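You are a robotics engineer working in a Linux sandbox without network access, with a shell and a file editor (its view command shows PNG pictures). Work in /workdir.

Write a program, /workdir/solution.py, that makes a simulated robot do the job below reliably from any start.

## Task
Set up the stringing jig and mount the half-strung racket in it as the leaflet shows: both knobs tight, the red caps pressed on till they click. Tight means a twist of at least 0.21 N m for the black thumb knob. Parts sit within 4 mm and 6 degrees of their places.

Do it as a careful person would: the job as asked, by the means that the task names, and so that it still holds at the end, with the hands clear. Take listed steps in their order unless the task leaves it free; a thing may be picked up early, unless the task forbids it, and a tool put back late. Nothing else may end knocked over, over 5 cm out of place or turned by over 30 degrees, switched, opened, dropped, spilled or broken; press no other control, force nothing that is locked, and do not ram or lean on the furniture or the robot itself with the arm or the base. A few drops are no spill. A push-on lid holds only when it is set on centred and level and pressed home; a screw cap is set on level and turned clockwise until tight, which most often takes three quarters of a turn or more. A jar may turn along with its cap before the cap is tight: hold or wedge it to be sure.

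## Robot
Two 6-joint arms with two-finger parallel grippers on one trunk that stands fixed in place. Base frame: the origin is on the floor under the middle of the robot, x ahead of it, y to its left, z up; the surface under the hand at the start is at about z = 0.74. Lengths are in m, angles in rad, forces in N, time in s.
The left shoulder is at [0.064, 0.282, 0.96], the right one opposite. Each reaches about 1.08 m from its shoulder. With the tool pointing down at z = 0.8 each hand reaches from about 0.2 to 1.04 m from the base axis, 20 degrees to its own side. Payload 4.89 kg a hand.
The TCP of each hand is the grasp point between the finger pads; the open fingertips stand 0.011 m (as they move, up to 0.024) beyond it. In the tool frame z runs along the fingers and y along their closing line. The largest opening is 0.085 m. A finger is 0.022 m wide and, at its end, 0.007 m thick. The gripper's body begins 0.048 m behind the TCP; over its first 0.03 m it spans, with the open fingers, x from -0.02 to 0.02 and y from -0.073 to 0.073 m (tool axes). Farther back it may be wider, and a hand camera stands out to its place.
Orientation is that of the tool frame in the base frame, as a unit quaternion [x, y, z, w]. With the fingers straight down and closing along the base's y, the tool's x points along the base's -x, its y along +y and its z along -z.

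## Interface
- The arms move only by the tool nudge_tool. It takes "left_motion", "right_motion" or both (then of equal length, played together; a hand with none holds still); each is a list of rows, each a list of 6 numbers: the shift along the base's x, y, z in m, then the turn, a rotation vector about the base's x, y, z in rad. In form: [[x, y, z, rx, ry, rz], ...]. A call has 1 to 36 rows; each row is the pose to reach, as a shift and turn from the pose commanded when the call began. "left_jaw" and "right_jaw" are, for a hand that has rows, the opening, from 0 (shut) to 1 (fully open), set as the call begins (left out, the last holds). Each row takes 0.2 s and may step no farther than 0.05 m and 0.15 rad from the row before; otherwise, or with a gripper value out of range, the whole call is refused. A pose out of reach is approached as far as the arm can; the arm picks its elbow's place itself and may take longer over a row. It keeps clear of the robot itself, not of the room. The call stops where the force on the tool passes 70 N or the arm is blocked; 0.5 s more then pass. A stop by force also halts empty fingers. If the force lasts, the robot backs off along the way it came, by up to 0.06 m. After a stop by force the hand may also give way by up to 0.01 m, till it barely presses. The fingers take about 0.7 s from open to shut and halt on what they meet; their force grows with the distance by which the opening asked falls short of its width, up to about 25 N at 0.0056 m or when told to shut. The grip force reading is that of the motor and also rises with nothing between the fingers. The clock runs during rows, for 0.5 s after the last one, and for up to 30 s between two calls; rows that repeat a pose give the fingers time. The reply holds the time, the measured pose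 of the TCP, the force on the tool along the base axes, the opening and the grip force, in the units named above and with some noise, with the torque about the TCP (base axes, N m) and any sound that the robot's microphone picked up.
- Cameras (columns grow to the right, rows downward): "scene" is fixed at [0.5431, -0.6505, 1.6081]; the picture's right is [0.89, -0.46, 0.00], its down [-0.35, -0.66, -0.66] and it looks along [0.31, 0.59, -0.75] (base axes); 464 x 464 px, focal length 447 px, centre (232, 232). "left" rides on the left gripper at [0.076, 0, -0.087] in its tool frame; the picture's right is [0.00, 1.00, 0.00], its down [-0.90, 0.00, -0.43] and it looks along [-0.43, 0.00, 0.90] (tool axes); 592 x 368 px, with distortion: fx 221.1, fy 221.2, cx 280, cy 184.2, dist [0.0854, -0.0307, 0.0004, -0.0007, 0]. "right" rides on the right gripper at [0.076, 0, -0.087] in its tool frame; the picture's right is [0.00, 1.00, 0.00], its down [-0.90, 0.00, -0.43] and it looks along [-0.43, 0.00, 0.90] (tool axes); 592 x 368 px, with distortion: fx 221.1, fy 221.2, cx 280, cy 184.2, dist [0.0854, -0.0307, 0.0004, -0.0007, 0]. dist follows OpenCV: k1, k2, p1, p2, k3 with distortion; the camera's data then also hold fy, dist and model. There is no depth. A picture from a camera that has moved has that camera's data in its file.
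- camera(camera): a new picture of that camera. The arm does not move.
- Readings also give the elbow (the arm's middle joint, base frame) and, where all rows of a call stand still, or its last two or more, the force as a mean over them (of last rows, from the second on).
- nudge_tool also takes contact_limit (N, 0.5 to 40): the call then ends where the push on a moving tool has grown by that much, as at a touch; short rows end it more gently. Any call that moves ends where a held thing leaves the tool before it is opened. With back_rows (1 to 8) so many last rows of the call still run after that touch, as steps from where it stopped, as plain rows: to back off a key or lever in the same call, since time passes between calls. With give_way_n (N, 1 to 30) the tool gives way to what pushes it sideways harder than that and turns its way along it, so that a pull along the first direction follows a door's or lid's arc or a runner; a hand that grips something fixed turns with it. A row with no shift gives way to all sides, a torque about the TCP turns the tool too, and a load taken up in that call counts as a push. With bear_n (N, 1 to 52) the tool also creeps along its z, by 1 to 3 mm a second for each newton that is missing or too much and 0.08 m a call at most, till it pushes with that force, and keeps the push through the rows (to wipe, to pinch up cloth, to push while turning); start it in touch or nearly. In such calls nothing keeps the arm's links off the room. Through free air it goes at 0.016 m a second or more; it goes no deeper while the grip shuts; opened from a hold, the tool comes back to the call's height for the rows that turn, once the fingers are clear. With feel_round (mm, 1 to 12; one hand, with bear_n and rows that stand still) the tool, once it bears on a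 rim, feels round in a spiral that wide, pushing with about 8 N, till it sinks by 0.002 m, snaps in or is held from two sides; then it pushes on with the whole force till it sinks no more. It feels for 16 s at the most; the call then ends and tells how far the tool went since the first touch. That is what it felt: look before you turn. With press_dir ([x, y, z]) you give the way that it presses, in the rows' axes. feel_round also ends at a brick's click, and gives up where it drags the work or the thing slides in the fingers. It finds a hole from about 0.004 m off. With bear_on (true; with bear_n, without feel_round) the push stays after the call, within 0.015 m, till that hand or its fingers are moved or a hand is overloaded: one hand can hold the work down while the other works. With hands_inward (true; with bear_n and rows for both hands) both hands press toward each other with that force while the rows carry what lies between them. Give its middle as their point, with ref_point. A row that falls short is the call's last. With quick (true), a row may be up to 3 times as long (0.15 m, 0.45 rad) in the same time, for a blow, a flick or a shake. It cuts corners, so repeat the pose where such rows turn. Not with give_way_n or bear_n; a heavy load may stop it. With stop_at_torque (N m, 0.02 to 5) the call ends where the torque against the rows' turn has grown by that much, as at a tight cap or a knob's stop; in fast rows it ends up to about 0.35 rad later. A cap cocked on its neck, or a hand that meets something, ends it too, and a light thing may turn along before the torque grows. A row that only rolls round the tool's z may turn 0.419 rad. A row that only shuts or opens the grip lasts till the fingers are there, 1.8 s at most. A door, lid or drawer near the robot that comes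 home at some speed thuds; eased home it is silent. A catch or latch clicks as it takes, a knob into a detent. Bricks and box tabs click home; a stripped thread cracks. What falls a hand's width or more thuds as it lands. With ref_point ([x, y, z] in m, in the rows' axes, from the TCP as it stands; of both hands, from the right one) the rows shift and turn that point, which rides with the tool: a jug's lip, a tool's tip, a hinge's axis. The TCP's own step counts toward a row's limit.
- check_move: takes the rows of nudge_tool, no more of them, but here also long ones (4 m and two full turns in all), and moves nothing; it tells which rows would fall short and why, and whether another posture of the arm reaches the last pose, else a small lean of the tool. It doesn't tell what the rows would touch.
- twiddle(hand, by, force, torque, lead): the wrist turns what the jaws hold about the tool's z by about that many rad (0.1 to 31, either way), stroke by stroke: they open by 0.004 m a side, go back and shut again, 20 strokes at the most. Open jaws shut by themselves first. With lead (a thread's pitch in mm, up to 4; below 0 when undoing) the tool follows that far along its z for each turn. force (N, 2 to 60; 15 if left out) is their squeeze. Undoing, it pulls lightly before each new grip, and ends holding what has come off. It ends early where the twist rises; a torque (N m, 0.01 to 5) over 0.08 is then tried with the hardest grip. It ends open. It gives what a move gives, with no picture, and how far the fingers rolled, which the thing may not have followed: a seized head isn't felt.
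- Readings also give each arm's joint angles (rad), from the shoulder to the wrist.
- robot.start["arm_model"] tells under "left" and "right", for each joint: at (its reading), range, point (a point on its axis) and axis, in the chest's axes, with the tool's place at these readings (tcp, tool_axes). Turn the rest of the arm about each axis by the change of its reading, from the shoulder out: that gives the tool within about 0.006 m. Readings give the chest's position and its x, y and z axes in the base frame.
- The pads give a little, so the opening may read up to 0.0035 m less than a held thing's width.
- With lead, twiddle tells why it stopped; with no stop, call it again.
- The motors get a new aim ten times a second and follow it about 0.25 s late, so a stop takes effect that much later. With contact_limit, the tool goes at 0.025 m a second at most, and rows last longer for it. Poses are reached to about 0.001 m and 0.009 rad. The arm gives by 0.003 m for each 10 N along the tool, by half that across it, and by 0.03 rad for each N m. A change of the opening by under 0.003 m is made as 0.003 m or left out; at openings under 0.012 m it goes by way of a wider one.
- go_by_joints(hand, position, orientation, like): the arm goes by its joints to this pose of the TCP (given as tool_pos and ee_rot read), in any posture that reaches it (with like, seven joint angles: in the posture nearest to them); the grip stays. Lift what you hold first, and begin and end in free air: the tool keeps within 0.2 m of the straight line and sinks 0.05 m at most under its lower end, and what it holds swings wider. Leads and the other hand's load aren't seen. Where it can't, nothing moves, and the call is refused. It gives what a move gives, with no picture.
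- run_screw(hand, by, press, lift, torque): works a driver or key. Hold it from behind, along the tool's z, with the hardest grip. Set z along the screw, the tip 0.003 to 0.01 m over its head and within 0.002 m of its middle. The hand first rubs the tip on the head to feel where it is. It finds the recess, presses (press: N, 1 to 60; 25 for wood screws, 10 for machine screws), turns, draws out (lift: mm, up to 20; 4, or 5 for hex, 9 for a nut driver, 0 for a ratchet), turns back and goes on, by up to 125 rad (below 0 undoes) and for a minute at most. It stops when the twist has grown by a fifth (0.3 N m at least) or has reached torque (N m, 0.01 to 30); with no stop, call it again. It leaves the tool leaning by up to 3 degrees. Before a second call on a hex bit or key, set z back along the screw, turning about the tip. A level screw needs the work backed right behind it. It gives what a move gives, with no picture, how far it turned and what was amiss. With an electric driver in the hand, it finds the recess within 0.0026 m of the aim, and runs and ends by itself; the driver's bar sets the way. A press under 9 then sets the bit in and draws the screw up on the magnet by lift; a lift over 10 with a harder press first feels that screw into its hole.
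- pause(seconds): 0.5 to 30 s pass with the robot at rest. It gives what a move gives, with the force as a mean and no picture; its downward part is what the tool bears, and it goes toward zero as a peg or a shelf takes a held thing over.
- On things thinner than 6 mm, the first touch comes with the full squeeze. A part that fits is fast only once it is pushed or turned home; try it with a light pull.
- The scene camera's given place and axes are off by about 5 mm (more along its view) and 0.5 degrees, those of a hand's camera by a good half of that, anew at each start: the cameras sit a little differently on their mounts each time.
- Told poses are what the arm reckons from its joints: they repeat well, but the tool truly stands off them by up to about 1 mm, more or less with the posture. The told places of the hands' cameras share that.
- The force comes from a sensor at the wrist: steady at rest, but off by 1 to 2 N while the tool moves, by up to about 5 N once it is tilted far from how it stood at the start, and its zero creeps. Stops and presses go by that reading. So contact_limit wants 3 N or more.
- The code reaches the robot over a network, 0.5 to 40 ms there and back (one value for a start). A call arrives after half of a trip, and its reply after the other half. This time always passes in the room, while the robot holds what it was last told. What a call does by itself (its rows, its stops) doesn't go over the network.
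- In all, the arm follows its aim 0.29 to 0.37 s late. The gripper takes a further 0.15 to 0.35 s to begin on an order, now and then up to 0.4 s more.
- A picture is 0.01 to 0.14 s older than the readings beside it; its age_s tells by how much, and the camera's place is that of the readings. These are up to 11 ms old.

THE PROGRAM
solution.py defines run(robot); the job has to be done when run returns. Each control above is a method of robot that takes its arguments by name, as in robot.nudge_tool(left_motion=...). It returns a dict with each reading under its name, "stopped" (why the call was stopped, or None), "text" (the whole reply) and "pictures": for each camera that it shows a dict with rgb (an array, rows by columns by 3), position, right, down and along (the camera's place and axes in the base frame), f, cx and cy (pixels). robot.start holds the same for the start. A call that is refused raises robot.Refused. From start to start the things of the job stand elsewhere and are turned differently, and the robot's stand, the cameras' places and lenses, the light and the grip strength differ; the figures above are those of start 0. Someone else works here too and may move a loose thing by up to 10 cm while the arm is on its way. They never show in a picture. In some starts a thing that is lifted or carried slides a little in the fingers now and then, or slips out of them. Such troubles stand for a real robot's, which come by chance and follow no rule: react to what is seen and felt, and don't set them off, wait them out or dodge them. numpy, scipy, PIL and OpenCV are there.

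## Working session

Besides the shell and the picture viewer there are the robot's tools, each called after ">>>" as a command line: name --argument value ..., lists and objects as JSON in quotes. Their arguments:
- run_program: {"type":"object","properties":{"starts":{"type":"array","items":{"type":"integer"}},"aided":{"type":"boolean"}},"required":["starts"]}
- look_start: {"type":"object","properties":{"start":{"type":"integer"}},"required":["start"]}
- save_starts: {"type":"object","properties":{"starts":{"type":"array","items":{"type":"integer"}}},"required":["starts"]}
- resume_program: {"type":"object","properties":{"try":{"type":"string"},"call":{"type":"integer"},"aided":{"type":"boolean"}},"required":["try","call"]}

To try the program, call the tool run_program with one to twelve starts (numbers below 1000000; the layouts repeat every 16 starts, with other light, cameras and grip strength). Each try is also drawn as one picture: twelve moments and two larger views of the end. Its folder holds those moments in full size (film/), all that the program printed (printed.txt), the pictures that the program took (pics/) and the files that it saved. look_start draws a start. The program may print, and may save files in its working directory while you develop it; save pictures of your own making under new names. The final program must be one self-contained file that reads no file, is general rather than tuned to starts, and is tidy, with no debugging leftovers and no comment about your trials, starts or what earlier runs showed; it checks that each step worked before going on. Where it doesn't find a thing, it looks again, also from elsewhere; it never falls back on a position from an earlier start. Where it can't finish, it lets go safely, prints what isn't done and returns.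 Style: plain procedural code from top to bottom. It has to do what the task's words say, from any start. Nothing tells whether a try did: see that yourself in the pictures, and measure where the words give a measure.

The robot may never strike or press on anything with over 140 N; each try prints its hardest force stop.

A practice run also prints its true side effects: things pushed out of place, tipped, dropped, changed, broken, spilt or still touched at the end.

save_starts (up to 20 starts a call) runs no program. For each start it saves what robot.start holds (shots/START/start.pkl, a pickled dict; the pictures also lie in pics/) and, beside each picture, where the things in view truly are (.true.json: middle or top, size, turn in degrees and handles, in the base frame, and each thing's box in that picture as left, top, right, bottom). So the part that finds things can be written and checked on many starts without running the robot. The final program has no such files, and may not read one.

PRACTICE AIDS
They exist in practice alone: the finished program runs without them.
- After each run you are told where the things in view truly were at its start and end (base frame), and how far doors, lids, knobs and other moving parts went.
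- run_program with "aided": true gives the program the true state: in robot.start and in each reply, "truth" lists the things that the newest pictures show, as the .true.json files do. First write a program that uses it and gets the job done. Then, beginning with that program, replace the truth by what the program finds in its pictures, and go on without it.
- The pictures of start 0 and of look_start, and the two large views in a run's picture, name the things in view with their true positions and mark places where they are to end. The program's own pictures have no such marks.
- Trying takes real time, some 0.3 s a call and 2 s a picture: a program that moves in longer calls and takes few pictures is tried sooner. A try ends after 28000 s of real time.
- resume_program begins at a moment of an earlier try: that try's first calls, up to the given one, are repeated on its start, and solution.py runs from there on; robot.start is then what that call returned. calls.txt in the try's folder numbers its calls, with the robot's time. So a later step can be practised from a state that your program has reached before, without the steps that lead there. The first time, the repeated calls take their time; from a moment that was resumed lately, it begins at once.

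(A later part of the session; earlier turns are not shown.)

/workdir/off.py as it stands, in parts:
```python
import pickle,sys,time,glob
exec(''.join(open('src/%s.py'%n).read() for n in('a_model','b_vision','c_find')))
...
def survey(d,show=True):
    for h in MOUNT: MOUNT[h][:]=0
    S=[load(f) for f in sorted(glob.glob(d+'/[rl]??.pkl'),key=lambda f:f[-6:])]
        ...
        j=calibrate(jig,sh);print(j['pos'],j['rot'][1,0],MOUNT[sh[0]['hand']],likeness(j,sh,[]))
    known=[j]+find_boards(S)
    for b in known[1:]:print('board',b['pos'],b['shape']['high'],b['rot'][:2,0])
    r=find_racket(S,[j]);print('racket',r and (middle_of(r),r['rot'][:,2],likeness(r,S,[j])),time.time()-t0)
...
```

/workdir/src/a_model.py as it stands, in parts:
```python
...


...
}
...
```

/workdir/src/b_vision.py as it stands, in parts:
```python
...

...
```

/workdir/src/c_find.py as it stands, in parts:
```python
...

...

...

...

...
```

View /workdir/v/a.png

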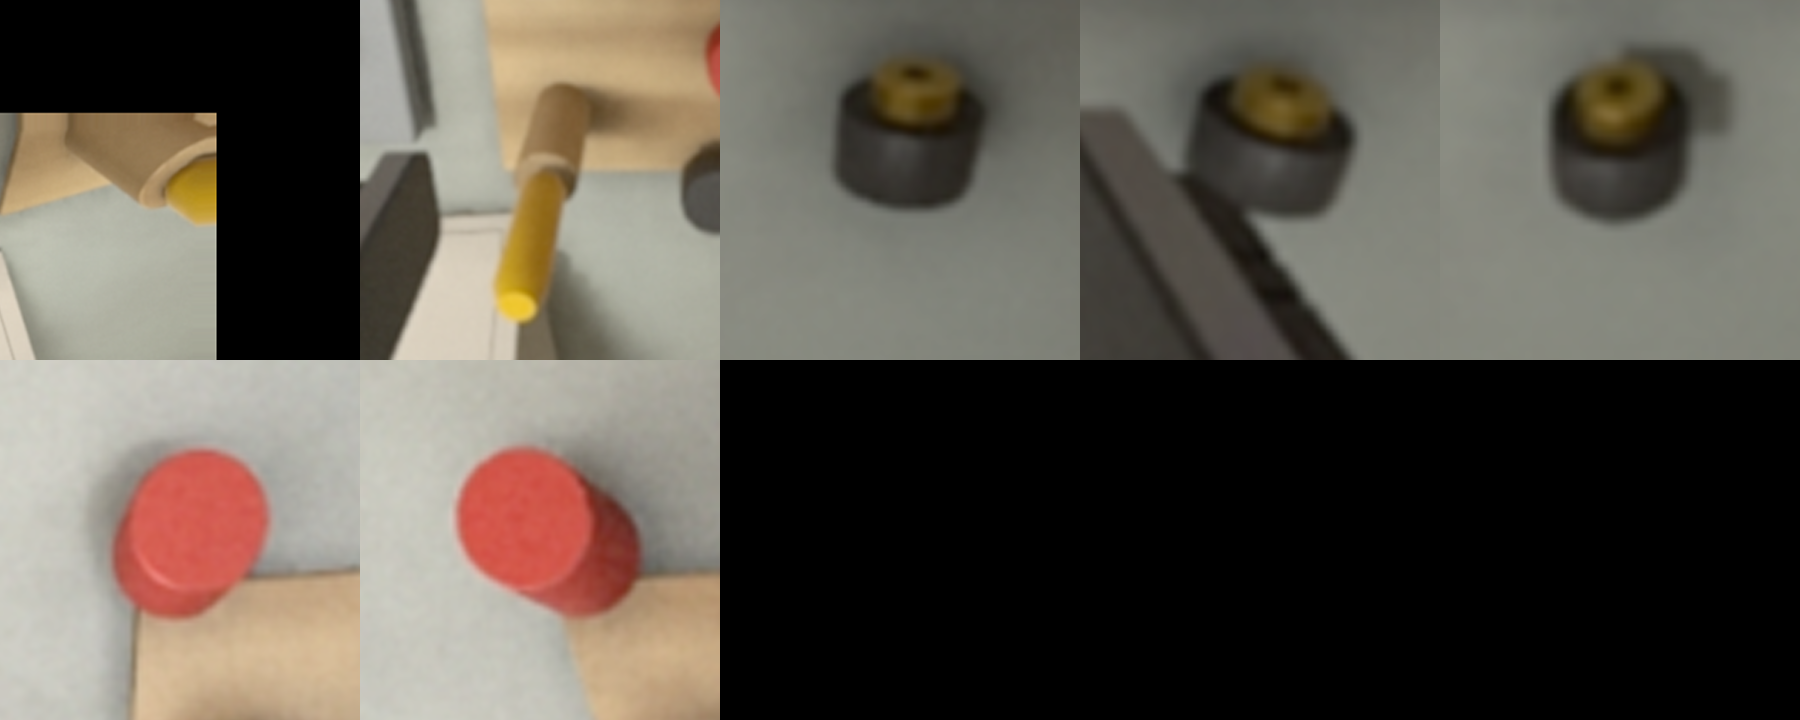

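```bash
cd /workdir && python - <<'EOF'
a=open('src/a_model.py').read()
a=a.replace('''    frame = np.column_stack([0 * angles, 0.0965 * np.cos(angles), 0.125 * np.sin(angles)])
''','''    power = np.where(np.sin(angles) > 0, 2.4, 2.2)
    spokes = (abs(np.cos(angles)) ** power + abs(np.sin(angles)) ** power) ** (-1 / power)
    frame = spokes[:, None] * np.column_stack([0 * angles, 0.097 * np.cos(angles), 0.1255 * np.sin(angles)])
''')
a=a.replace('''make_shape([cylinder("black", 0.0158, 0, 0.024), hole(0.003, 0)])''','''make_shape([cylinder("brass", 0.009, 0, 0.006), cylinder("black", 0.0158, 0.006, 0.024), hole(0.003, 0)])''')
a=a.replace('''    "awl": make_shape([cylinder("any", 0.0015, 0, 0.05), cylinder("yellow", 0.0073, 0.05, 0.096)]),
    "awl stand": make_shape([cylinder("any", 0.011, 0, 0.05)]),
''','''    "awl": make_shape([cylinder("any", 0.0012, 0, 0.046), cylinder("yellow", 0.0068, 0.046, 0.092),
                       cylinder("yellow", 0.0045, 0.092, 0.098)]),
    "awl stand": make_shape([cylinder("any", 0.0095, 0, 0.05)]),
    "leaflet": make_shape([block("any", (0, 0.001), (-0.21, 0.21), (0, 0.297))], 0.006),
''')
open('src/a_model.py','w').write(a)
b=open('src/b_vision.py').read()
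b=b.replace("[0.005, 0.0035, 0.0035]","[0.005, 0.003, 0.003]")
open('src/b_vision.py','w').write(b)
c=open('src/c_find.py').read()
old=c[c.index('def find_boards'):c.index('def seeds')]
new='''def find_slabs(kind, colour, height, shots):
    """Large patches of one colour, as blocks of this height on the table."""
    patch = top_view(shots, [colour_map(shot, colour) for shot in shots], TABLE + min(height, 0.02))[0] > 0.45
    labels, count = ndimage.label(ndimage.binary_opening(ndimage.binary_fill_holes(patch), np.ones((12, 12))))
    slabs = []
    for cells in (GRID[labels == k + 1] for k in range(count)):
        middle, size, angle = cv2.minAreaRect(cells.astype(np.float32))
        if len(cells) > 500 and max(size) < 0.36:
            x, y = np.array(size) / 2 + 0.002
            shape = make_shape([block(colour, (-x, x), (-y, y), (0, height))], 0.005)
            slabs.append(make_thing(kind, (*middle, TABLE), yaw(angle), shape))
    return slabs


def find_wall(shots, jig):
    """The y at which the table, left of the jig, gives way to the warmer colour of a wall."""
    warmth, count = top_view(shots, [tint_map(shot)[0] @ [1, -1] for shot in shots], TABLE)
    for y, column, seen in zip(GRID[0, :, 1], warmth[15:].T, count[15:].T > 0.3):
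        if y > jig["pos"][1] + 0.3 and (seen.sum() < 30 or np.percentile(column[seen], 20) > 0.1):
            return y
    return GRID[0, -1, 1]


def find_leaflet(shots, jig):
    guesses = [make_thing("leaflet", jig["pos"] + [0.23, 0, 0], yaw(angle) @ pitch(27)) for angle in range(-8, 9)]
    leaflet = scan(guesses, shift_grid(0.07, 0.16, 0.004), shots, [jig], 3)[0]
    return dict(leaflet, shape=make_shape([block("any", (-0.008, 0.05), (-0.23, 0.23), (0, 0.31))], 0.01))


def find_racket(shots, known):
    orange = top_view(shots, [colour_map(shot, "orange") for shot in shots], TABLE + 0.02)[0] > 0.5
    labels, count = ndimage.label(orange)
    if not count:
        return None
    cells = GRID[labels == np.bincount(labels[orange]).argmax()]
    along = np.linalg.eigh(np.cov(cells.T, bias=True))[1][:, 1]
    heading = np.degrees(np.arctan2(along[1], along[0]))
    rots = [yaw(heading + flip + angle) @ pitch(91) for flip in (0, 180) for angle in np.arange(-5, 5.1, 0.5)]
    guesses = [make_thing("racket", np.r_[cells.mean(0), TABLE + 0.013] + 0.43 * rot[:, 2], rot) for rot in rots]
    guess = scan(guesses, shift_grid(0.048, 0.008, 0.003) @ yaw(heading).T, shots, known, 3)[0]
    racket = fit(guess, shots, known, RACKET_PLAY, guess["rot"], (5, 4, 3, 2, 2))
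    return racket if likeness(racket, shots, known)[0] > 0.25 else None


'''
c=c.replace(old,new).replace('SURE = 0.3\n','RACKET_PLAY = (0.001, 0.01, 0.01, 2, 0.1, 0.3)\nSURE = 0.3\n')
c=c.replace('''def settle(thing, shots, known):
    """Fit a loose part freely, then stand it square on the table or a board if it all but does so."""
    thing = fit(thing, shots, known, FREE_PLAY)
''','''def stand_of(awl):
    return make_thing("awl stand", awl["pos"] - 0.004 * UP)


def settle(thing, shots, known):
    """Fit a loose part freely, then stand it square on the table or a board if it all but does so."""
    if thing["kind"] == "awl" and lean(thing) < 10:
        known = known + [stand_of(thing)]
    thing = fit(thing, shots, known, FREE_PLAY)
''')
c=c.replace("(0, BOARD, 0.015) if","(0.004, 0.004 + BOARD) if")
c=c.replace('''    for spot in seeds(kind, shots, [thing for thing in known if thing["kind"] != "board"])[:wanted + 8]:
''','''    hiding = [thing for thing in known if thing["kind"] != "board"]
    for spot in seeds(kind, shots, hiding)[:wanted + 6]:
''')
c=c.replace("> 0.5 for thing in found","> 0.42 for thing in found").replace('best["score"] < 0.6','best["score"] < 0.5')
c=c.replace('''        layers = [layer * cv2.GaussianBlur(edge_maps(shot).max(0), (0, 0), 2) for layer, shot in zip(layers, shots)]
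''','''        layers = [layer * edge_maps(shot).max(0) for layer, shot in zip(layers, shots)]
''')
open('src/c_find.py','w').write(c)
o=open('off.py').read()
o=o.replace("MOUNT[h][:]=0","MOUNT[h][:]=0;CAST[h][:]=0")
o=o.replace("known=[j]+find_boards(S)","known=[j,find_leaflet(S,j)]+find_slabs('board','wood',BOARD,S)+find_slabs('cloth','blue',0.06,S);print('wall',find_wall(S,j)-j['pos'][1])")
o=o.replace("print('board',","print(b['kind'],")
o=o.replace("import pickle","import os;os.environ['OPENBLAS_NUM_THREADS']='1'\nimport pickle")
open('off.py','w').write(o)
EOF
(python off.py runs/007_start1[6789] > v/o1.txt 2>&1 &  python off.py runs/007_start2[0123] > v/o2.txt 2>&1; wait); cat v/o1.txt v/o2.txt | cut -c1-150
```

```text
<string>:482: RuntimeWarning: divide by zero encountered in divide
===== runs/007_start16
jig [0.8588 0.0336 0.74  ] [0.858, -0.011, 0.793] (np.float64(0.43081774826324826), 2.193668682652574) 3.8375790119171143
[0.8587 0.0354 0.74  ] -0.004327445232411139 [ 0.0028 -0.001  -0.0024 -0.0044 -0.0018  0.0023] (np.float64(0.6124685459744618), 2.1995702583066343)
[0.8578 0.0358 0.74  ] 0.00372798710094737 [-0.0017 -0.0002 -0.0077 -0.0016  0.0028 -0.0038] (np.float64(0.7334200615094317), 2.1313884236845047)
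wall 0.5921848820120469
leaflet [ 1.0638 -0.0082  0.74  ] [[0.05 0.23 0.31]] [0.8905 0.0311]
board [ 0.712 -0.292  0.74 ] [[0.11  0.086 0.008]] [0. 1.]
board [0.9   0.746 0.74 ] [[0.078 0.092 0.008]] [1. 0.]
board [0.91  0.416 0.74 ] [[0.142 0.076 0.008]] [0. 1.]
cloth [ 0.79  -0.622  0.74 ] [[0.092 0.08  0.06 ]] [1. 0.]
racket (array([0.6839, 0.1908, 0.7495]), array([ 0.1183,  0.9928, -0.0165]), (np.float64(0.5427230250934996), 3.0222125301338414)) 16.032321214675903
  *cap        [ 0.652 -0.28 ] q 0.79 v 2.0 [ 0.6507 -0.2799  0.7571] lean 0 
  *cap        [0.992 0.376] q 0.86 v 2.9 [0.9956 0.3744 0.7538] lean 22 
  *cap        [0.864 0.432] q 0.77 v 3.0 [0.8619 0.4313 0.7571] lean 0 
  *cap        [0.86  0.492] q 0.77 v 2.9 [0.8596 0.4901 0.7571] lean 0 
  *spool      [0.888 0.324] q 0.73 v 4.0 [0.8846 0.3237 0.7613] lean 0 err [-0.4 -0.3  0.3] tilt 0
   awl        [ 0.724 -0.396] q 0.18 v 2.0 [ 0.7313 -0.3792  0.7571] lean 94 no truth near
   awl        [ 0.648 -0.216] q 0.17 v 2.7 [ 0.6514 -0.2114  0.7948] lean 177 no truth near
   awl        [ 0.644 -0.268] q 0.15 v 2.8 [ 0.645  -0.2466  0.7509] lean 88 no truth near
  *awl        [0.96  0.304] q 0.41 v 1.8 [0.9545 0.3061 0.8005] lean 1 err [-0.5  1.1 -0.5] tilt 0
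   awl        [ 0.696 -0.348] q 0.12 v 1.4 [ 0.7039 -0.3521  0.8003] lean 3 no truth near
   awl        [ 0.684 -0.16 ] q 0.08 v 3.2 [ 0.6617 -0.1811  0.7504] lean 86 no truth near
  *side post  [ 0.824 -0.4  ] q 0.63 v 3.6 [ 0.8413 -0.4     0.7556] lean 89 err [-0.7 -0.   1.6] tilt 90
  *side post  [ 0.704 -0.32 ] q 0.47 v 2.0 [ 0.7075 -0.3189  0.7877] lean 0 err [-0.5 -0.9  0.7] tilt 0
  *side post  [ 0.704 -0.208] q 0.46 v 2.5 [ 0.7078 -0.2069  0.7876] lean 0 err [-0.2 -0.9  0.6] tilt 0
  *side post  [ 0.704 -0.264] q 0.43 v 2.0 [ 0.7077 -0.263   0.7876] lean 0 err [-0.3 -1.   0.6] tilt 0
  *shaft rest [ 0.88  -0.356] q 0.71 v 3.0 [ 0.88   -0.3542  0.7682] lean 0 err [-0.  -0.2  0.2] tilt 0
  *clamp      [ 0.724 -0.392] q 0.48 v 2.0 [ 0.7225 -0.3983  0.777 ] lean 0 err [-0.5 -2.3  0. ] tilt 0
  *clamp      [ 0.648 -0.216] q 0.44 v 2.9 [ 0.651  -0.2212  0.777 ] lean 0 err [ 0.  -1.2  0. ] tilt 0
  *disc       [0.952 0.452] q 0.67 v 4.0 [0.9567 0.4523 0.7543] lean 0 err [-1.3 -0.7  0.3] tilt 0
   disc       [ 0.676 -0.58 ] q 0.12 v 1.0 [ 0.6811 -0.6004  0.7688] lean 92 no truth near
  *disc       [0.968 0.52 ] q 0.65 v 4.0 [0.9692 0.522  0.7543] lean 0 err [-1.8 -1.   0.3] tilt 0
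  *knob       [0.876 0.376] q 0.63 v 3.6 [0.8744 0.3769 0.7601] lean 0 no truth near
   knob       [1.156 0.228] q 0.17 v 1.5 [1.1372 0.2302 0.7629] lean 26 no truth near
  *knob       [0.932 0.384] q 0.56 v 4.0 [0.9292 0.3837 0.7601] lean 0 err [-0.8 -0.3  0.1] tilt 0
   end post   [1.088 0.244] q 0.13 v 2.7 [1.1044 0.2457 0.759 ] lean 92 no truth near
   end post   [1.132 0.236] q 0.19 v 1.2 [1.1456 0.2259 0.7796] lean 24 no truth near
  *end post   [ 0.868 -0.328] q 0.59 v 2.6 [ 0.8427 -0.3274  0.7601] lean 91 err [-0.3 -0.4  1.1] tilt 90
   end post   [0.656 0.312] q 0.23 v 1.7 [0.6603 0.3119 0.7597] lean 92 no truth near
   end post   [ 0.832 -0.248] q 0.23 v 4.0 [ 0.8105 -0.2268  0.7604] lean 93 no truth near
   end post   [ 0.812 -0.356] q 0.27 v 3.0 [ 0.8292 -0.3641  0.761 ] lean 87 err [-13.8 -37.1   2. ] tilt 90
   end post   [0.988 0.4  ] q 0.20 v 3.3 [0.9965 0.4225 0.7564] lean 92 no truth near
MISSING end post 1
time 72.23641633987427
===== runs/007_start17
jig [0.8598 0.0336 0.74  ] [0.858, -0.011, 0.793] (np.float64(0.49709463666601333), 2.1876468004948286) 4.323279142379761
[0.8585 0.035  0.74  ] -0.0033093752822822373 [ 0.0011 -0.0002 -0.0036 -0.0006  0.003  -0.002 ] (np.float64(0.7355005453165653), 2.2023615484488963)
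[0.8589 0.0355 0.74  ] -0.0025307085071427054 [-0.001   0.001  -0.001   0.      0.0011 -0.0019] (np.float64(0.6341263949325837), 2.066903635441691)
wall 0.5924927062092786
leaflet [1.0609 0.0275 0.74  ] [[0.05 0.23 0.31]] [0.8909 0.0156]
board [ 0.712 -0.292  0.74 ] [[0.11  0.086 0.008]] [0. 1.]
board [0.902 0.746 0.74 ] [[0.092 0.08  0.008]] [0. 1.]
board [0.914 0.416 0.74 ] [[0.142 0.076 0.008]] [0. 1.]
cloth [ 0.79  -0.622  0.74 ] [[0.092 0.08  0.06 ]] [1. 0.]
racket (array([0.6858, 0.1899, 0.7494]), array([ 0.124 ,  0.9921, -0.0183]), (np.float64(0.5323771214488962), 3.0263689923547643)) 18.368199586868286
  *cap        [ 0.64  -0.368] q 0.82 v 2.0 [ 0.6418 -0.3676  0.7571] lean 0 
  *cap        [0.86  0.396] q 0.74 v 3.9 [0.8594 0.3975 0.7571] lean 0 
  *cap        [0.86 0.54] q 0.71 v 2.0 [0.8606 0.5385 0.7571] lean 0 
  *cap        [0.9   0.488] q 0.74 v 3.0 [0.9004 0.4906 0.7571] lean 0 
  *spool      [1.    0.356] q 0.76 v 2.0 [0.998  0.3556 0.7576] lean 16 err [ 2.  -0.4 -1.4] tilt 16
   awl        [ 0.636 -0.216] q 0.22 v 3.0 [ 0.6321 -0.2058  0.7561] lean 86 no truth near
   awl        [ 0.652 -0.296] q 0.25 v 2.0 [ 0.648  -0.2821  0.7516] lean 93 no truth near
   awl        [ 0.644 -0.332] q 0.22 v 1.7 [ 0.6433 -0.32    0.7527] lean 94 no truth near
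  *awl        [0.96  0.304] q 0.38 v 1.6 [0.9569 0.3034 0.8011] lean 3 err [ 1.9 -1.6  0.1] tilt 0
   awl        [ 0.672 -0.16 ] q 0.13 v 1.9 [ 0.663  -0.1779  0.7909] lean 6 no truth near
  *side post  [ 0.704 -0.372] q 0.55 v 2.0 [ 0.7078 -0.375   0.7876] lean 0 err [-0.2 -1.   0.6] tilt 0
  *side post  [ 0.704 -0.208] q 0.52 v 2.6 [ 0.7083 -0.2072  0.7876] lean 0 err [ 0.3 -1.2  0.6] tilt 0
  *side post  [ 0.704 -0.264] q 0.43 v 2.0 [ 0.7082 -0.2634  0.7876] lean 0 err [ 0.2 -1.4  0.6] tilt 0
  *side post  [ 0.704 -0.32 ] q 0.46 v 2.0 [ 0.7081 -0.3193  0.7876] lean 0 err [ 0.1 -1.3  0.6] tilt 0
  *shaft rest [ 0.768 -0.356] q 0.74 v 3.9 [ 0.7649 -0.3516  0.7761] lean 0 err [-0.1 -0.6  0.1] tilt 0
  *clamp      [ 0.636 -0.216] q 0.54 v 2.9 [ 0.6337 -0.2248  0.777 ] lean 0 err [ 0.7 -0.8  0. ] tilt 0
  *clamp      [ 0.652 -0.3  ] q 0.61 v 2.0 [ 0.6509 -0.3008  0.777 ] lean 0 err [-0.1 -0.8 -0. ] tilt 0
  *disc       [0.956 0.452] q 0.57 v 4.0 [0.9596 0.4524 0.7543] lean 0 err [ 1.6 -0.6  0.3] tilt 0
  *disc       [0.976 0.544] q 0.58 v 3.7 [0.9805 0.546  0.7543] lean 0 err [ 1.5 -1.   0.3] tilt 0
  *knob       [0.904 0.296] q 0.53 v 4.0 [0.9055 0.2982 0.7601] lean 0 no truth near
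   knob       [1.156 0.264] q 0.13 v 1.3 [1.1426 0.2633 0.7627] lean 21 no truth near
   knob       [0.588 0.104] q 0.15 v 2.3 [0.5749 0.1121 0.7541] lean 13 no truth near
  *knob       [0.94  0.372] q 0.41 v 4.0 [0.9356 0.3717 0.7601] lean 0 err [ 1.6 -0.3  0.1] tilt 0
   knob       [0.864 0.624] q 0.11 v 1.0 [0.8541 0.6255 0.7556] lean 95 no truth near
   knob       [ 0.852 -0.372] q 0.25 v 3.0 [ 0.859  -0.3623  0.7465] lean 5 no truth near
   knob       [ 0.576 -0.628] q 0.30 v 0.8 [ 0.575  -0.6276  0.7558] lean 81 no truth near
   end post   [1.124 0.268] q 0.17 v 0.9 [1.1452 0.2452 0.7675] lean 82 no truth near
   end post   [ 1.04  -0.164] q 0.16 v 2.0 [ 1.0247 -0.1441  0.7589] lean 92 no truth near
   end post   [ 1.04  -0.124] q 0.16 v 2.8 [ 1.0209 -0.1334  0.7587] lean 94 no truth near
   end post   [1.092 0.276] q 0.08 v 1.6 [1.1122 0.2715 0.7846] lean 22 no truth near
   end post   [0.996 0.388] q 0.16 v 1.6 [0.9972 0.4044 0.7834] lean 26 no truth near
   end post   [0.668 0.308] q 0.21 v 1.5 [0.6611 0.3165 0.761 ] lean 86 no truth near
  *end post   [ 0.856 -0.384] q 0.72 v 3.0 [ 0.8634 -0.3628  0.7728] lean 0 err [ 0.4 -0.8  0.8] tilt 0
   end post   [ 1.004 -0.16 ] q 0.17 v 2.0 [ 1.012  -0.1434  0.77  ] lean 95 no truth near
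MISSING end post 1
time 60.93396019935608
===== runs/007_start18
jig [0.8585 0.037  0.74  ] [0.858, -0.011, 0.793] (np.float64(0.5039681779247209), 2.189470112385493) 4.29511833190918
[0.8583 0.0354 0.74  ] -0.002058588311860221 [-0.0023 -0.001  -0.0012 -0.0039  0.0002  0.0039] (np.float64(0.7375965294369142), 2.189474038916445)
[0.8592 0.0357 0.74  ] 0.00518418075273834 [-0.0015  0.0015  0.0028 -0.0032 -0.0016 -0.0021] (np.float64(0.6272103939389407), 2.049904807970849)
wall 0.5922817921519336
leaflet [1.0292 0.0437 0.74  ] [[0.05 0.23 0.31]] [ 0.8888 -0.0622]
board [0.644 0.664 0.74 ] [[0.054 0.046 0.008]] [1. 0.]
board [ 0.712 -0.292  0.74 ] [[0.086 0.11  0.008]] [1. 0.]
board [0.85  0.738 0.74 ] [[0.1   0.14  0.008]] [0. 1.]
board [0.912 0.414 0.74 ] [[0.078 0.14  0.008]] [1. 0.]
cloth [ 0.792 -0.622  0.74 ] [[0.08  0.094 0.06 ]] [0. 1.]
racket (array([0.6847, 0.1901, 0.749 ]), array([ 0.1214,  0.9924, -0.0183]), (np.float64(0.5154081288507782), 2.896731724640401)) 17.284200429916382
  *cap        [ 0.616 -0.396] q 0.88 v 2.0 [ 0.6177 -0.395   0.7536] lean 20 
  *cap        [0.856 0.432] q 0.64 v 3.0 [0.8553 0.432  0.7571] lean 0 
  *cap        [0.9  0.54] q 0.66 v 2.0 [0.8992 0.5398 0.7571] lean 0 
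  *cap        [0.88  0.496] q 0.63 v 2.8 [0.8797 0.4938 0.7571] lean 0 
  *spool      [0.892 0.316] q 0.65 v 4.0 [0.8921 0.3146 0.7613] lean 0 err [ 1.1 -0.4  0.3] tilt 0
   awl        [ 0.652 -0.212] q 0.23 v 3.0 [ 0.6563 -0.1998  0.7581] lean 97 no truth near
   awl        [ 0.644 -0.272] q 0.29 v 2.0 [ 0.6498 -0.2734  0.7994] lean 14 no truth near
   awl        [ 0.648 -0.296] q 0.30 v 1.5 [ 0.6488 -0.2745  0.8001] lean 6 no truth near
  *awl        [0.96  0.304] q 0.38 v 1.7 [0.9565 0.305  0.8012] lean 0 err [ 1.5 -0.   0.2] tilt 0
   awl        [ 0.684 -0.16 ] q 0.07 v 1.7 [ 0.6721 -0.1766  0.7931] lean 3 no truth near
   awl        [0.984 0.236] q 0.00 v 3.6 [0.9708 0.2417 0.7518] lean 89 no truth near
  *side post  [ 0.72  -0.356] q 0.60 v 2.0 [ 0.7107 -0.3644  0.7876] lean 0 err [-0.3 -0.4  0.6] tilt 0
  *side post  [ 0.704 -0.208] q 0.54 v 2.5 [ 0.7078 -0.2066  0.7876] lean 0 err [-0.2 -0.6  0.6] tilt 0
  *side post  [ 0.704 -0.32 ] q 0.47 v 2.0 [ 0.7077 -0.3185  0.7876] lean 0 err [-0.3 -0.5  0.6] tilt 0
  *side post  [ 0.704 -0.264] q 0.45 v 2.0 [ 0.7076 -0.2625  0.7876] lean 0 err [-0.4 -0.5  0.6] tilt 0
  *shaft rest [ 0.772 -0.368] q 0.79 v 4.0 [ 0.7677 -0.3656  0.7762] lean 0 err [-0.3 -0.6  0.2] tilt 0
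  *clamp      [ 0.652 -0.212] q 0.59 v 2.9 [ 0.6507 -0.2207  0.777 ] lean 0 err [-0.3 -0.7  0. ] tilt 0
  *clamp      [ 0.652 -0.296] q 0.61 v 2.0 [ 0.6509 -0.3004  0.777 ] lean 0 err [-0.1 -0.4  0. ] tilt 0
  *disc       [0.956 0.452] q 0.53 v 4.0 [0.9584 0.4515 0.7543] lean 0 err [ 0.4 -1.5  0.3] tilt 0
  *disc       [0.956 0.524] q 0.49 v 3.9 [0.9579 0.5268 0.7543] lean 0 err [-0.1 -2.2  0.3] tilt 0
  *knob       [0.96  0.376] q 0.43 v 3.6 [0.9558 0.3771 0.7603] lean 6 err [0.8 0.1 0.3] tilt 0
  *knob       [0.876 0.376] q 0.50 v 3.7 [0.8758 0.3769 0.7601] lean 0 no truth near
   end post   [1.096 0.28 ] q 0.19 v 1.2 [1.1109 0.2748 0.78  ] lean 179 no truth near
   end post   [ 0.764 -0.392] q 0.18 v 2.9 [ 0.7514 -0.3858  0.7848] lean 19 no truth near
   end post   [1.068 0.284] q 0.12 v 1.7 [1.0887 0.2831 0.7851] lean 22 no truth near
   end post   [ 0.836 -0.24 ] q 0.26 v 4.0 [ 0.8203 -0.2203  0.7599] lean 91 no truth near
   end post   [ 0.692 -0.28 ] q 0.20 v 1.9 [ 0.6802 -0.291   0.7833] lean 11 no truth near
   end post   [0.66  0.312] q 0.23 v 1.6 [0.6538 0.323  0.762 ] lean 93 no truth near
   end post   [0.688 0.164] q 0.18 v 2.9 [0.7092 0.1742 0.7588] lean 93 no truth near
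  *end post   [ 0.852 -0.34 ] q 0.75 v 2.4 [ 0.8606 -0.3141  0.7728] lean 0 err [-0.4 -0.1  0.8] tilt 0
MISSING end post 1
time 59.92928123474121
===== runs/007_start19
jig [0.86   0.0339 0.74  ] [0.858, -0.011, 0.793] (np.float64(0.36274105481958563), 2.1932169848028247) 4.637630462646484
[0.8586 0.035  0.74  ] -0.0024344459809988637 [ 0.0011 -0.0004 -0.0077 -0.0025  0.0017  0.0008] (np.float64(0.7265371383160767), 2.2168625837259306)
[0.8592 0.0345 0.74  ] -4.663043891190293e-05 [-0.0018 -0.0002  0.0008 -0.0005  0.0054 -0.002 ] (np.float64(0.7190821411212456), 2.0486782555611396)
wall 0.5935363350295524
leaflet [ 1.0332 -0.0495  0.74  ] [[0.05 0.23 0.31]] [0.8888 0.0622]
board [ 0.718 -0.292  0.74 ] [[0.11  0.08  0.008]] [0. 1.]
board [0.914 0.398 0.74 ] [[0.128 0.076 0.008]] [0. 1.]
board [0.922 0.748 0.74 ] [[0.09  0.072 0.008]] [0. 1.]
cloth [ 0.792 -0.622  0.74 ] [[0.08  0.094 0.06 ]] [0. 1.]
racket (array([0.6853, 0.1891, 0.7489]), array([ 0.1228,  0.9923, -0.0188]), (np.float64(0.5623579148418719), 3.0304172259529842)) 17.39028835296631
  *cap        [0.996 0.464] q 0.80 v 3.0 [0.9986 0.4655 0.7522] lean 20 
  *cap        [0.884 0.54 ] q 0.71 v 2.0 [0.8852 0.5394 0.7571] lean 0 
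  *cap        [ 0.628 -0.412] q 0.60 v 2.0 [ 0.6291 -0.4135  0.7492] lean 0 
  *cap        [0.936 0.36 ] q 0.79 v 3.8 [0.9341 0.3608 0.7571] lean 0 
  *spool      [0.876 0.304] q 0.64 v 4.0 [0.8742 0.3031 0.7613] lean 0 err [ 1.2 -1.9  0.3] tilt 0
   awl        [ 0.624 -0.34 ] q 0.26 v 2.0 [ 0.6315 -0.3448  0.7563] lean 85 no truth near
   awl        [ 0.652 -0.212] q 0.22 v 2.8 [ 0.6521 -0.214   0.795 ] lean 176 no truth near
  *awl        [0.96  0.304] q 0.42 v 1.6 [0.9571 0.3026 0.8014] lean 3 err [ 2.1 -2.4  0.4] tilt 0
  *side post  [ 0.708 -0.188] q 0.58 v 3.1 [ 0.7122 -0.186   0.7876] lean 0 err [ 0.2 -1.   0.6] tilt 0
  *side post  [ 0.704 -0.34 ] q 0.54 v 2.0 [ 0.7082 -0.3412  0.7876] lean 0 err [ 0.2 -1.2  0.6] tilt 0
  *side post  [ 0.704 -0.264] q 0.43 v 2.0 [ 0.7083 -0.2632  0.7876] lean 0 err [ 0.3 -1.2  0.6] tilt 0
  *side post  [ 0.628 -0.272] q 0.47 v 2.2 [ 0.6312 -0.2751  0.7876] lean 0 err [ 0.2 -1.1  0.6] tilt 0
  *shaft rest [ 0.784 -0.356] q 0.78 v 3.9 [ 0.7811 -0.3553  0.7761] lean 0 err [ 0.1 -1.3  0.1] tilt 0
  *clamp      [ 0.62  -0.336] q 0.61 v 2.0 [ 0.6128 -0.3373  0.7735] lean 16 err [ 0.8 -0.3 -0.5] tilt 16
  *clamp      [ 0.652 -0.212] q 0.53 v 2.8 [ 0.6514 -0.2213  0.777 ] lean 0 err [ 0.4 -1.3 -0. ] tilt 0
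  *disc       [0.928 0.432] q 0.68 v 3.8 [0.9311 0.4326 0.7543] lean 0 err [ 1.1 -1.4  0.3] tilt 0
   disc       [ 0.604 -0.376] q 0.19 v 1.5 [ 0.6036 -0.3655  0.763 ] lean 89 no truth near
   disc       [ 0.6   -0.304] q 0.22 v 1.6 [ 0.5902 -0.3216  0.7617] lean 94 no truth near
  *disc       [0.956 0.524] q 0.62 v 4.0 [0.9589 0.5269 0.7543] lean 0 err [ 0.9 -2.1  0.3] tilt 0
  *knob       [0.988 0.368] q 0.63 v 2.0 [0.9873 0.3668 0.7601] lean 0 err [ 1.3 -1.2  0.1] tilt 0
  *knob       [0.876 0.376] q 0.55 v 4.0 [0.8763 0.3759 0.7601] lean 0 no truth near
   end post   [1.096 0.192] q 0.10 v 2.8 [1.1157 0.2015 0.7563] lean 89 no truth near
   end post   [0.844 0.236] q 0.13 v 3.9 [0.8614 0.2586 0.7665] lean 83 no truth near
  *end post   [ 0.616 -0.312] q 0.46 v 1.6 [ 0.6068 -0.3024  0.7586] lean 99 no truth near
   end post   [0.672 0.308] q 0.26 v 1.5 [0.6749 0.3203 0.7593] lean 92 no truth near
   end post   [ 0.584 -0.632] q 0.30 v 0.9 [ 0.5957 -0.6253  0.7689] lean 82 no truth near
< truncated lines 174-191 >
...0.7571] lean 0 
  *spool      [0.872 0.356] q 0.77 v 3.8 [0.8726 0.3546 0.7613] lean 0 err [-0.4 -0.4  0.3] tilt 0
   awl        [ 0.648 -0.244] q 0.17 v 3.0 [ 0.6486 -0.2308  0.75  ] lean 90 no truth near
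   awl        [ 0.636 -0.184] q 0.17 v 3.0 [ 0.6442 -0.1907  0.7499] lean 90 no truth near
  *awl        [0.956 0.352] q 0.39 v 2.1 [0.9556 0.3551 0.802 ] lean 2 err [0.6 0.1 1. ] tilt 0
   awl        [ 0.644 -0.292] q 0.18 v 2.0 [ 0.641  -0.2696  0.7571] lean 89 no truth near
   awl        [0.98  0.316] q 0.01 v 3.5 [0.957  0.3007 0.7523] lean 90 no truth near
   awl        [1.008 0.384] q 0.00 v 2.9 [0.9832 0.3947 0.7495] lean 90 no truth near
  *side post  [ 0.74  -0.372] q 0.62 v 4.0 [ 0.7414 -0.3926  0.7546] lean 90 err [ 0.4 -0.6  0.6] tilt 90
  *side post  [ 0.848 -0.316] q 0.43 v 3.0 [ 0.842  -0.3136  0.754 ] lean 90 err [-0.  -0.6  0. ] tilt 90
  *side post  [ 0.704 -0.156] q 0.45 v 3.5 [ 0.7048 -0.1538  0.7877] lean 0 err [0.8 0.2 0.7] tilt 0
  *side post  [ 0.7   -0.212] q 0.53 v 2.4 [ 0.7053 -0.2099  0.7876] lean 0 err [0.3 0.1 0.6] tilt 0
  *shaft rest [ 0.82  -0.288] q 0.61 v 3.5 [ 0.8209 -0.2906  0.7682] lean 0 err [ 0.9 -0.6  0.2] tilt 0
  *clamp      [ 0.648 -0.244] q 0.45 v 2.7 [ 0.6488 -0.2483  0.777 ] lean 0 err [ 0.8 -0.3  0. ] tilt 0
  *clamp      [ 0.636 -0.18 ] q 0.40 v 2.9 [ 0.632  -0.1753  0.777 ] lean 0 err [1.  0.7 0. ] tilt 0
  *disc       [0.992 0.504] q 0.67 v 3.0 [0.9944 0.5037 0.7515] lean 18 err [-0.6 -0.3 -0.5] tilt 18
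   disc       [ 0.604 -0.212] q 0.18 v 2.9 [ 0.6202 -0.2321  0.7645] lean 87 no truth near
   disc       [0.888 0.64 ] q 0.12 v 1.0 [0.882  0.6248 0.7543] lean 168 no truth near
   disc       [0.6   0.388] q 0.26 v 1.0 [0.6176 0.4    0.7609] lean 96 no truth near
   disc       [ 0.596 -0.48 ] q 0.25 v 1.0 [ 0.5885 -0.477   0.761 ] lean 99 no truth near
   disc       [0.808 0.328] q 0.13 v 3.0 [0.802  0.3054 0.7686] lean 90 no truth near
  *disc       [0.984 0.612] q 0.63 v 3.0 [0.9817 0.6152 0.7514] lean 16 err [-0.3  0.2 -0.6] tilt 17
  *knob       [0.956 0.428] q 0.59 v 4.0 [0.9553 0.4264 0.7601] lean 0 err [ 0.3 -0.6  0.1] tilt 0
  *knob       [0.876 0.428] q 0.59 v 3.0 [0.8749 0.4269 0.7601] lean 0 no truth near
   end post   [0.668 0.34 ] q 0.27 v 1.0 [0.6861 0.3549 0.7852] lean 22 no truth near
   end post   [1.116 0.328] q 0.12 v 1.2 [1.1314 0.3301 0.7855] lean 22 no truth near
   end post   [0.948 0.304] q 0.13 v 3.8 [0.9449 0.2847 0.7608] lean 93 no truth near
   end post   [0.8  0.54] q 0.27 v 2.0 [0.8052 0.5362 0.7633] lean 88 no truth near
   end post   [ 1.044 -0.048] q 0.09 v 3.7 [ 1.0262 -0.0255  0.7582] lean 89 no truth near
   end post   [ 1.044 -0.104] q 0.13 v 3.6 [ 1.0245 -0.0945  0.7606] lean 90 no truth near
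   end post   [0.832 0.276] q 0.16 v 3.9 [0.8268 0.2624 0.7694] lean 90 no truth near
   end post   [0.904 0.276] q 0.17 v 3.4 [0.9219 0.2778 0.7652] lean 90 no truth near
MISSING end post 2
time 79.92896270751953
===== runs/007_start21
jig [0.858  0.0866 0.74  ] [0.858, 0.039, 0.793] (np.float64(0.5849098133353916), 2.061642155636461) 4.738492012023926
[0.8584 0.0853 0.74  ] -0.005442159123755096 [-0.0012  0.002   0.0002  0.0055 -0.0013  0.0021] (np.float64(0.6608515540625493), 2.0621393270239636)
[0.8572 0.0851 0.74  ] 0.004212537709005136 [-0.0015 -0.0001 -0.0039  0.0011  0.005   0.0035] (np.float64(0.6253705642989463), 2.3585135165629434)
wall 0.5908673408874344
leaflet [1.0192 0.1211 0.74  ] [[0.05 0.23 0.31]] [0.8905 0.0311]
board [ 0.712 -0.25   0.74 ] [[0.086 0.112 0.008]] [1. 0.]
board [0.906 0.756 0.74 ] [[0.082 0.124 0.008]] [0. 1.]
board [0.91  0.466 0.74 ] [[0.076 0.14  0.008]] [1. 0.]
cloth [ 0.796 -0.598  0.74 ] [[0.104 0.094 0.06 ]] [0. 1.]
racket (array([0.6849, 0.2411, 0.7516]), array([ 0.1214,  0.9925, -0.0166]), (np.float64(0.4992290063581134), 2.471729977334938)) 16.41187858581543
  *cap        [ 0.62 -0.36] q 0.79 v 2.0 [ 0.622  -0.3583  0.7548] lean 19 
  *cap        [0.876 0.612] q 0.66 v 1.8 [0.8764 0.614  0.7528] lean 27 
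  *cap        [0.86  0.492] q 0.61 v 2.8 [0.8574 0.4913 0.7571] lean 0 
  *cap        [0.9  0.54] q 0.66 v 2.0 [0.8971 0.5393 0.7571] lean 0 
  *spool      [0.872 0.356] q 0.64 v 3.8 [0.8725 0.3541 0.7613] lean 0 err [-0.5 -0.9  0.3] tilt 0
   awl        [ 0.648 -0.256] q 0.21 v 2.7 [ 0.6506 -0.2456  0.7595] lean 90 no truth near
   awl        [ 0.628 -0.204] q 0.20 v 3.0 [ 0.6424 -0.209   0.7504] lean 90 no truth near
  *awl        [0.956 0.352] q 0.39 v 2.1 [0.9549 0.3552 0.8004] lean 1 err [-0.1  0.2 -0.6] tilt 0
   awl        [ 0.644 -0.308] q 0.25 v 2.0 [ 0.6461 -0.2875  0.7496] lean 89 no truth near
   awl        [ 0.66  -0.148] q 0.12 v 2.8 [ 0.6671 -0.1504  0.799 ] lean 20 no truth near
   awl        [0.984 0.316] q 0.00 v 1.9 [0.9835 0.3321 0.7922] lean 2 err [ 28.5 -22.9  -8.8] tilt 0
  *side post  [ 0.684 -0.148] q 0.50 v 3.0 [ 0.6837 -0.1526  0.7877] lean 0 err [-0.3  0.4  0.7] tilt 0
  *side post  [ 0.676 -0.332] q 0.58 v 2.0 [ 0.6784 -0.3317  0.7876] lean 0 err [-0.6 -0.7  0.6] tilt 0
  *side post  [ 0.708 -0.228] q 0.57 v 2.0 [ 0.7036 -0.224   0.7876] lean 0 err [ 0.6 -0.   0.6] tilt 0
  *side post  [ 0.704 -0.28 ] q 0.54 v 2.0 [ 0.7066 -0.2801  0.7877] lean 0 err [-0.4 -0.1  0.7] tilt 0
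  *shaft rest [ 0.772 -0.324] q 0.72 v 3.3 [ 0.7691 -0.323   0.7762] lean 0 err [-0.9  0.   0.2] tilt 0
  *clamp      [ 0.648 -0.26 ] q 0.55 v 2.4 [ 0.6485 -0.2653  0.777 ] lean 0 err [-0.5 -0.3  0. ] tilt 0
  *clamp      [ 0.62 -0.2 ] q 0.45 v 2.9 [ 0.6231 -0.1997  0.777 ] lean 0 err [0.1 1.3 0. ] tilt 0
  *disc       [0.948 0.484] q 0.55 v 4.0 [0.9529 0.4858 0.7543] lean 0 err [-1.1 -2.2  0.3] tilt 0
   disc       [0.884 0.648] q 0.08 v 1.0 [0.8753 0.6456 0.769 ] lean 93 no truth near
   disc       [ 1.112 -0.124] q 0.05 v 0.7 [ 1.1036 -0.1249  0.7695] lean 91 no truth near
   disc       [ 0.596 -0.468] q 0.25 v 1.0 [ 0.5881 -0.459   0.7611] lean 100 no truth near
   disc       [0.808 0.328] q 0.10 v 3.6 [0.8084 0.3046 0.7632] lean 90 no truth near
   disc       [0.596 0.404] q 0.25 v 1.0 [0.6161 0.4087 0.7684] lean 95 no truth near
   disc       [ 0.596 -0.668] q 0.14 v 0.6 [ 0.5877 -0.668   0.7607] lean 101 no truth near
   disc       [ 0.608 -0.308] q 0.15 v 2.0 [ 0.6245 -0.313   0.7592] lean 88 no truth near
MISSING disc 1
  *knob       [0.956 0.428] q 0.48 v 4.0 [0.9546 0.4254 0.7612] lean 7 err [-0.4 -1.6  1.2] tilt 0
  *knob       [0.864 0.44 ] q 0.53 v 3.0 [0.8646 0.4404 0.7607] lean 19 no truth near
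   end post   [1.048 0.54 ] q 0.26 v 2.4 [1.0694 0.5455 0.7711] lean 175 no truth near
   end post   [1.076 0.368] q 0.12 v 1.4 [1.0918 0.3685 0.7771] lean 27 no truth near
   end post   [ 0.576 -0.652] q 0.27 v 0.9 [ 0.5932 -0.6274  0.759 ] lean 80 no truth near
  *end post   [ 0.848 -0.344] q 0.68 v 2.4 [ 0.8413 -0.3249  0.7728] lean 0 err [-0.7  0.1  0.8] tilt 0
   end post   [ 0.764 -0.348] q 0.16 v 3.3 [ 0.7764 -0.3462  0.7571] lean 90 no truth near
   end post   [0.904 0.276] q 0.20 v 3.6 [0.9255 0.2762 0.758 ] lean 89 no truth near
   end post   [0.676 0.28 ] q 0.15 v 1.5 [0.6961 0.2751 0.7656] lean 88 no truth near
   end post   [0.832 0.276] q 0.15 v 3.6 [0.8099 0.269  0.7732] lean 89 no truth near
MISSING end post 1
time 66.50571489334106
===== runs/007_start22
jig [0.8576 0.0364 0.74  ] [0.858, -0.011, 0.793] (np.float64(0.3873686373911745), 2.184244180703091) 4.179995775222778
[0.8576 0.0359 0.74  ] -0.004509361758108572 [-0.0007  0.0034 -0.0097  0.0009  0.002   0.001 ] (np.float64(0.7076160647409404), 2.2322467292617407)
[0.857  0.0347 0.74  ] -0.0002512083454801435 [-0.0003 -0.0008 -0.0007  0.0001 -0.001   0.0013] (np.float64(0.6821286366141548), 2.0546301788757666)
wall 0.5933172784259582
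leaflet [ 1.031  -0.0053  0.74  ] [[0.05 0.23 0.31]] [ 0.8909 -0.0156]
board [ 0.708 -0.282  0.74 ] [[0.112 0.086 0.008]] [0. 1.]
board [0.91  0.414 0.74 ] [[0.14  0.076 0.008]] [0. 1.]
board [0.922 0.784 0.74 ] [[0.048 0.054 0.008]] [1. 0.]
cloth [ 0.79 -0.62  0.74] [[0.092 0.082 0.06 ]] [1. 0.]
racket (array([0.6843, 0.1916, 0.7501]), array([ 0.1215,  0.9924, -0.0167]), (np.float64(0.5848055554145424), 3.017586230587937)) 15.221981048583984
  *cap        [ 0.624 -0.364] q 0.77 v 2.0 [ 0.623  -0.3659  0.7572] lean 0 
  *cap        [0.86 0.54] q 0.78 v 2.0 [0.8579 0.537  0.7571] lean 0 
  *cap        [0.86 0.44] q 0.81 v 3.0 [0.8579 0.4413 0.7571] lean 0 
  *cap        [0.9   0.492] q 0.76 v 3.0 [0.8978 0.4892 0.7571] lean 0 
  *spool      [0.872 0.304] q 0.73 v 4.0 [0.8719 0.3032 0.7613] lean 0 err [-1.1 -1.8  0.3] tilt 0
   awl        [ 0.628 -0.276] q 0.22 v 2.5 [ 0.6223 -0.2976  0.7618] lean 88 no truth near
   awl        [ 0.628 -0.324] q 0.32 v 1.9 [ 0.622  -0.3027  0.7496] lean 88 no truth near
   awl        [ 0.64  -0.188] q 0.17 v 3.0 [ 0.6515 -0.1786  0.7488] lean 90 no truth near
  *awl        [0.956 0.304] q 0.45 v 1.7 [0.955  0.3026 0.8016] lean 3 err [-0.  -2.4  0.6] tilt 0
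  *side post  [ 0.788 -0.392] q 0.57 v 4.0 [ 0.786  -0.3908  0.7876] lean 0 err [-1.   0.2  0.6] tilt 0
  *side post  [ 0.7   -0.308] q 0.47 v 2.0 [ 0.7018 -0.3099  0.7877] lean 0 err [-1.2  0.1  0.7] tilt 0
  *side post  [ 0.7 -0.2] q 0.52 v 2.8 [ 0.7028 -0.1979  0.7876] lean 0 err [-0.2  0.1  0.6] tilt 0
  *side post  [ 0.7   -0.256] q 0.43 v 2.0 [ 0.7025 -0.254   0.7876] lean 0 err [-0.5 -0.   0.6] tilt 0
  *shaft rest [ 0.824 -0.376] q 0.69 v 2.7 [ 0.8221 -0.3748  0.7538] lean 86 err [-1.9  1.2  0.8] tilt 85
  *clamp      [ 0.628 -0.276] q 0.56 v 2.4 [ 0.629  -0.2812  0.777 ] lean 0 err [-1.   0.8  0. ] tilt 0
  *clamp      [ 0.628 -0.192] q 0.49 v 3.0 [ 0.6326 -0.1882  0.777 ] lean 0 err [-0.4  0.8 -0. ] tilt 0
  *disc       [0.964 0.508] q 0.63 v 4.0 [0.9669 0.5109 0.7543] lean 0 err [-1.1 -2.1  0.3] tilt 0
   disc       [ 0.676 -0.58 ] q 0.05 v 1.0 [ 0.6866 -0.5641  0.7608] lean 92 no truth near
   disc       [ 0.6  -0.32] q 0.13 v 2.0 [ 0.5997 -0.3333  0.7465] lean 175 no truth near
   disc       [ 0.604 -0.5  ] q 0.21 v 1.0 [ 0.5886 -0.4791  0.769 ] lean 99 no truth near
   disc       [ 0.604 -0.16 ] q 0.09 v 2.2 [ 0.6193 -0.1672  0.7581] lean 89 no truth near
   disc       [ 0.596 -0.212] q 0.13 v 2.5 [ 0.6018 -0.2337  0.7532] lean 173 no truth near
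   disc       [0.9   0.576] q 0.11 v 2.0 [0.9084 0.5557 0.7678] lean 96 no truth near
   disc       [0.808 0.288] q 0.08 v 3.4 [0.7847 0.3042 0.7659] lean 89 no truth near
MISSING disc 1
  *knob       [0.956 0.416] q 0.54 v 4.0 [0.9527 0.4154 0.7601] lean 0 err [-0.3 -1.6  0.1] tilt 0
  *knob       [0.876 0.376] q 0.58 v 3.7 [0.8741 0.3758 0.7601] lean 0 no truth near
   end post   [1.096 0.232] q 0.17 v 2.5 [1.1004 0.25   0.7614] lean 80 no truth near
   end post   [ 1.1  -0.38] q 0.18 v 0.9 [ 1.0874 -0.3745  0.7756] lean 35 no truth near
   end post   [ 1.1   -0.476] q 0.19 v 0.9 [ 1.0771 -0.479   0.783 ] lean 35 no truth near
   end post   [0.988 0.316] q 0.24 v 2.5 [0.9886 0.3097 0.776 ] lean 25 no truth near
   end post   [ 1.1   -0.264] q 0.19 v 0.9 [ 1.0853 -0.27    0.7762] lean 35 no truth near
MISSING end post 2
time 57.467150926589966
===== runs/007_start23
jig [0.8599 0.0367 0.74  ] [0.858, -0.011, 0.793] (np.float64(0.4420455231364605), 2.194302782792849) 4.030173301696777
[0.8582 0.0355 0.74  ] -0.00620025977101856 [ 0.0009 -0.0011 -0.0013  0.0022 -0.0045  0.0003] (np.float64(0.6039437338412329), 2.1951924078219998)
[0.8579 0.0357 0.74  ] -0.002970385452346452 [ 0.0019  0.0013  0.0006 -0.0076 -0.0008 -0.0017] (np.float64(0.6459961565068639), 2.0564765269488463)
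wall 0.5923464415554848
leaflet [1.0239 0.0597 0.74  ] [[0.05 0.23 0.31]] [ 0.8909 -0.0156]
board [ 0.712 -0.29   0.74 ] [[0.086 0.112 0.008]] [1. 0.]
board [0.896 0.74  0.74 ] [[0.082 0.098 0.008]] [1. 0.]
board [0.914 0.416 0.74 ] [[0.142 0.076 0.008]] [0. 1.]
cloth [ 0.79  -0.622  0.74 ] [[0.092 0.08  0.06 ]] [1. 0.]
racket (array([0.6854, 0.193 , 0.7497]), array([ 0.1247,  0.992 , -0.0204]), (np.float64(0.538263890893499), 2.919623278307067)) 15.114185333251953
  *cap        [ 0.648 -0.38 ] q 0.61 v 2.0 [ 0.6503 -0.3781  0.7572] lean 0 
  *cap        [0.86  0.444] q 0.82 v 3.0 [0.8592 0.4425 0.7571] lean 0 
  *cap        [0.856 0.564] q 0.62 v 2.0 [0.8581 0.5654 0.7512] lean 15 
  *cap        [0.9   0.516] q 0.82 v 2.6 [0.8983 0.5141 0.7571] lean 0 
  *spool      [0.876 0.304] q 0.75 v 4.0 [0.8731 0.3044 0.7613] lean 0 err [ 0.1 -0.6  0.3] tilt 0
   awl        [ 0.628 -0.244] q 0.17 v 3.0 [ 0.6128 -0.2245  0.7616] lean 84 no truth near
   awl        [ 0.624 -0.324] q 0.22 v 2.0 [ 0.6217 -0.3452  0.7528] lean 91 no truth near
   awl        [ 0.628 -0.292] q 0.16 v 2.0 [ 0.6261 -0.2881  0.7993] lean 9 no truth near
  *awl        [0.956 0.304] q 0.42 v 1.7 [0.9556 0.3036 0.801 ] lean 2 err [ 0.6 -1.4  0. ] tilt 0
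   awl        [1.016 0.464] q 0.06 v 3.0 [1.0023 0.4421 0.7516] lean 95 no truth near
   awl        [ 0.664 -0.172] q 0.10 v 1.9 [ 0.6483 -0.1822  0.802 ] lean 3 no truth near
  *side post  [ 0.712 -0.208] q 0.48 v 2.3 [ 0.7083 -0.2068  0.7876] lean 0 err [ 0.3 -0.8  0.6] tilt 0
  *side post  [ 0.716 -0.376] q 0.54 v 2.0 [ 0.7193 -0.3788  0.7877] lean 0 err [-1.7 -0.8  0.7] tilt 0
  *side post  [ 0.7  -0.26] q 0.47 v 2.0 [ 0.7077 -0.2631  0.7877] lean 0 err [-0.3 -1.1  0.7] tilt 0
  *side post  [ 0.704 -0.32 ] q 0.49 v 2.0 [ 0.707  -0.3189  0.7876] lean 0 err [-1.  -0.9  0.6] tilt 0
  *shaft rest [ 0.824 -0.444] q 0.63 v 3.9 [ 0.817  -0.4407  0.7536] lean 87 err [-2.  -0.7  0.6] tilt 85
  *clamp      [ 0.632 -0.328] q 0.46 v 2.0 [ 0.6276 -0.3246  0.777 ] lean 0 err [-1.4 -0.6  0. ] tilt 0
  *clamp      [ 0.628 -0.244] q 0.31 v 2.9 [ 0.6182 -0.2387  0.7734] lean 13 err [ 1.2  3.3 -1.6] tilt 18
   clamp      [1.012 0.464] q 0.07 v 2.8 [1.0179 0.4622 0.7563] lean 99 no truth near
  *disc       [0.916 0.448] q 0.63 v 3.0 [0.9178 0.4512 0.7543] lean 0 err [-0.2 -0.8  0.3] tilt 0
   disc       [ 0.6   -0.284] q 0.11 v 2.0 [ 0.5885 -0.3031  0.7598] lean 95 no truth near
  *disc       [0.956 0.524] q 0.64 v 3.9 [0.9581 0.5281 0.7543] lean 0 err [ 0.1 -0.9  0.3] tilt 0
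  *knob       [0.884 0.364] q 0.58 v 3.7 [0.884  0.3645 0.7601] lean 0 no truth near
  *knob       [1.028 0.46 ] q 0.52 v 2.8 [1.022  0.4623 0.7551] lean 89 err [ 1.   0.3 -0.9] tilt 90
   end post   [1.08 0.3 ] q 0.17 v 1.2 [1.0859 0.2914 0.7774] lean 25 no truth near
   end post   [1.056 0.3  ] q 0.06 v 2.2 [1.0536 0.312  0.7588] lean 86 no truth near
  *end post   [ 0.88  -0.364] q 0.63 v 3.0 [ 0.875  -0.365   0.7728] lean 0 err [-1.  -1.   0.8] tilt 0
   end post   [ 0.576 -0.664] q 0.27 v 0.9 [ 0.5916 -0.6372  0.7577] lean 81 no truth near
   end post   [ 0.62  -0.292] q 0.19 v 1.8 [ 0.6085 -0.2867  0.7613] lean 89 no truth near
   end post   [0.908 0.236] q 0.08 v 4.0 [0.8923 0.2572 0.7728] lean 0 no truth near
   end post   [ 0.688 -0.596] q 0.06 v 0.9 [ 0.6814 -0.5743  0.7728] lean 0 no truth near
   end post   [ 0.624 -0.208] q 0.20 v 2.8 [ 0.608  -0.204   0.7709] lean 98 no truth near
MISSING end post 1
time 60.752034425735474
```

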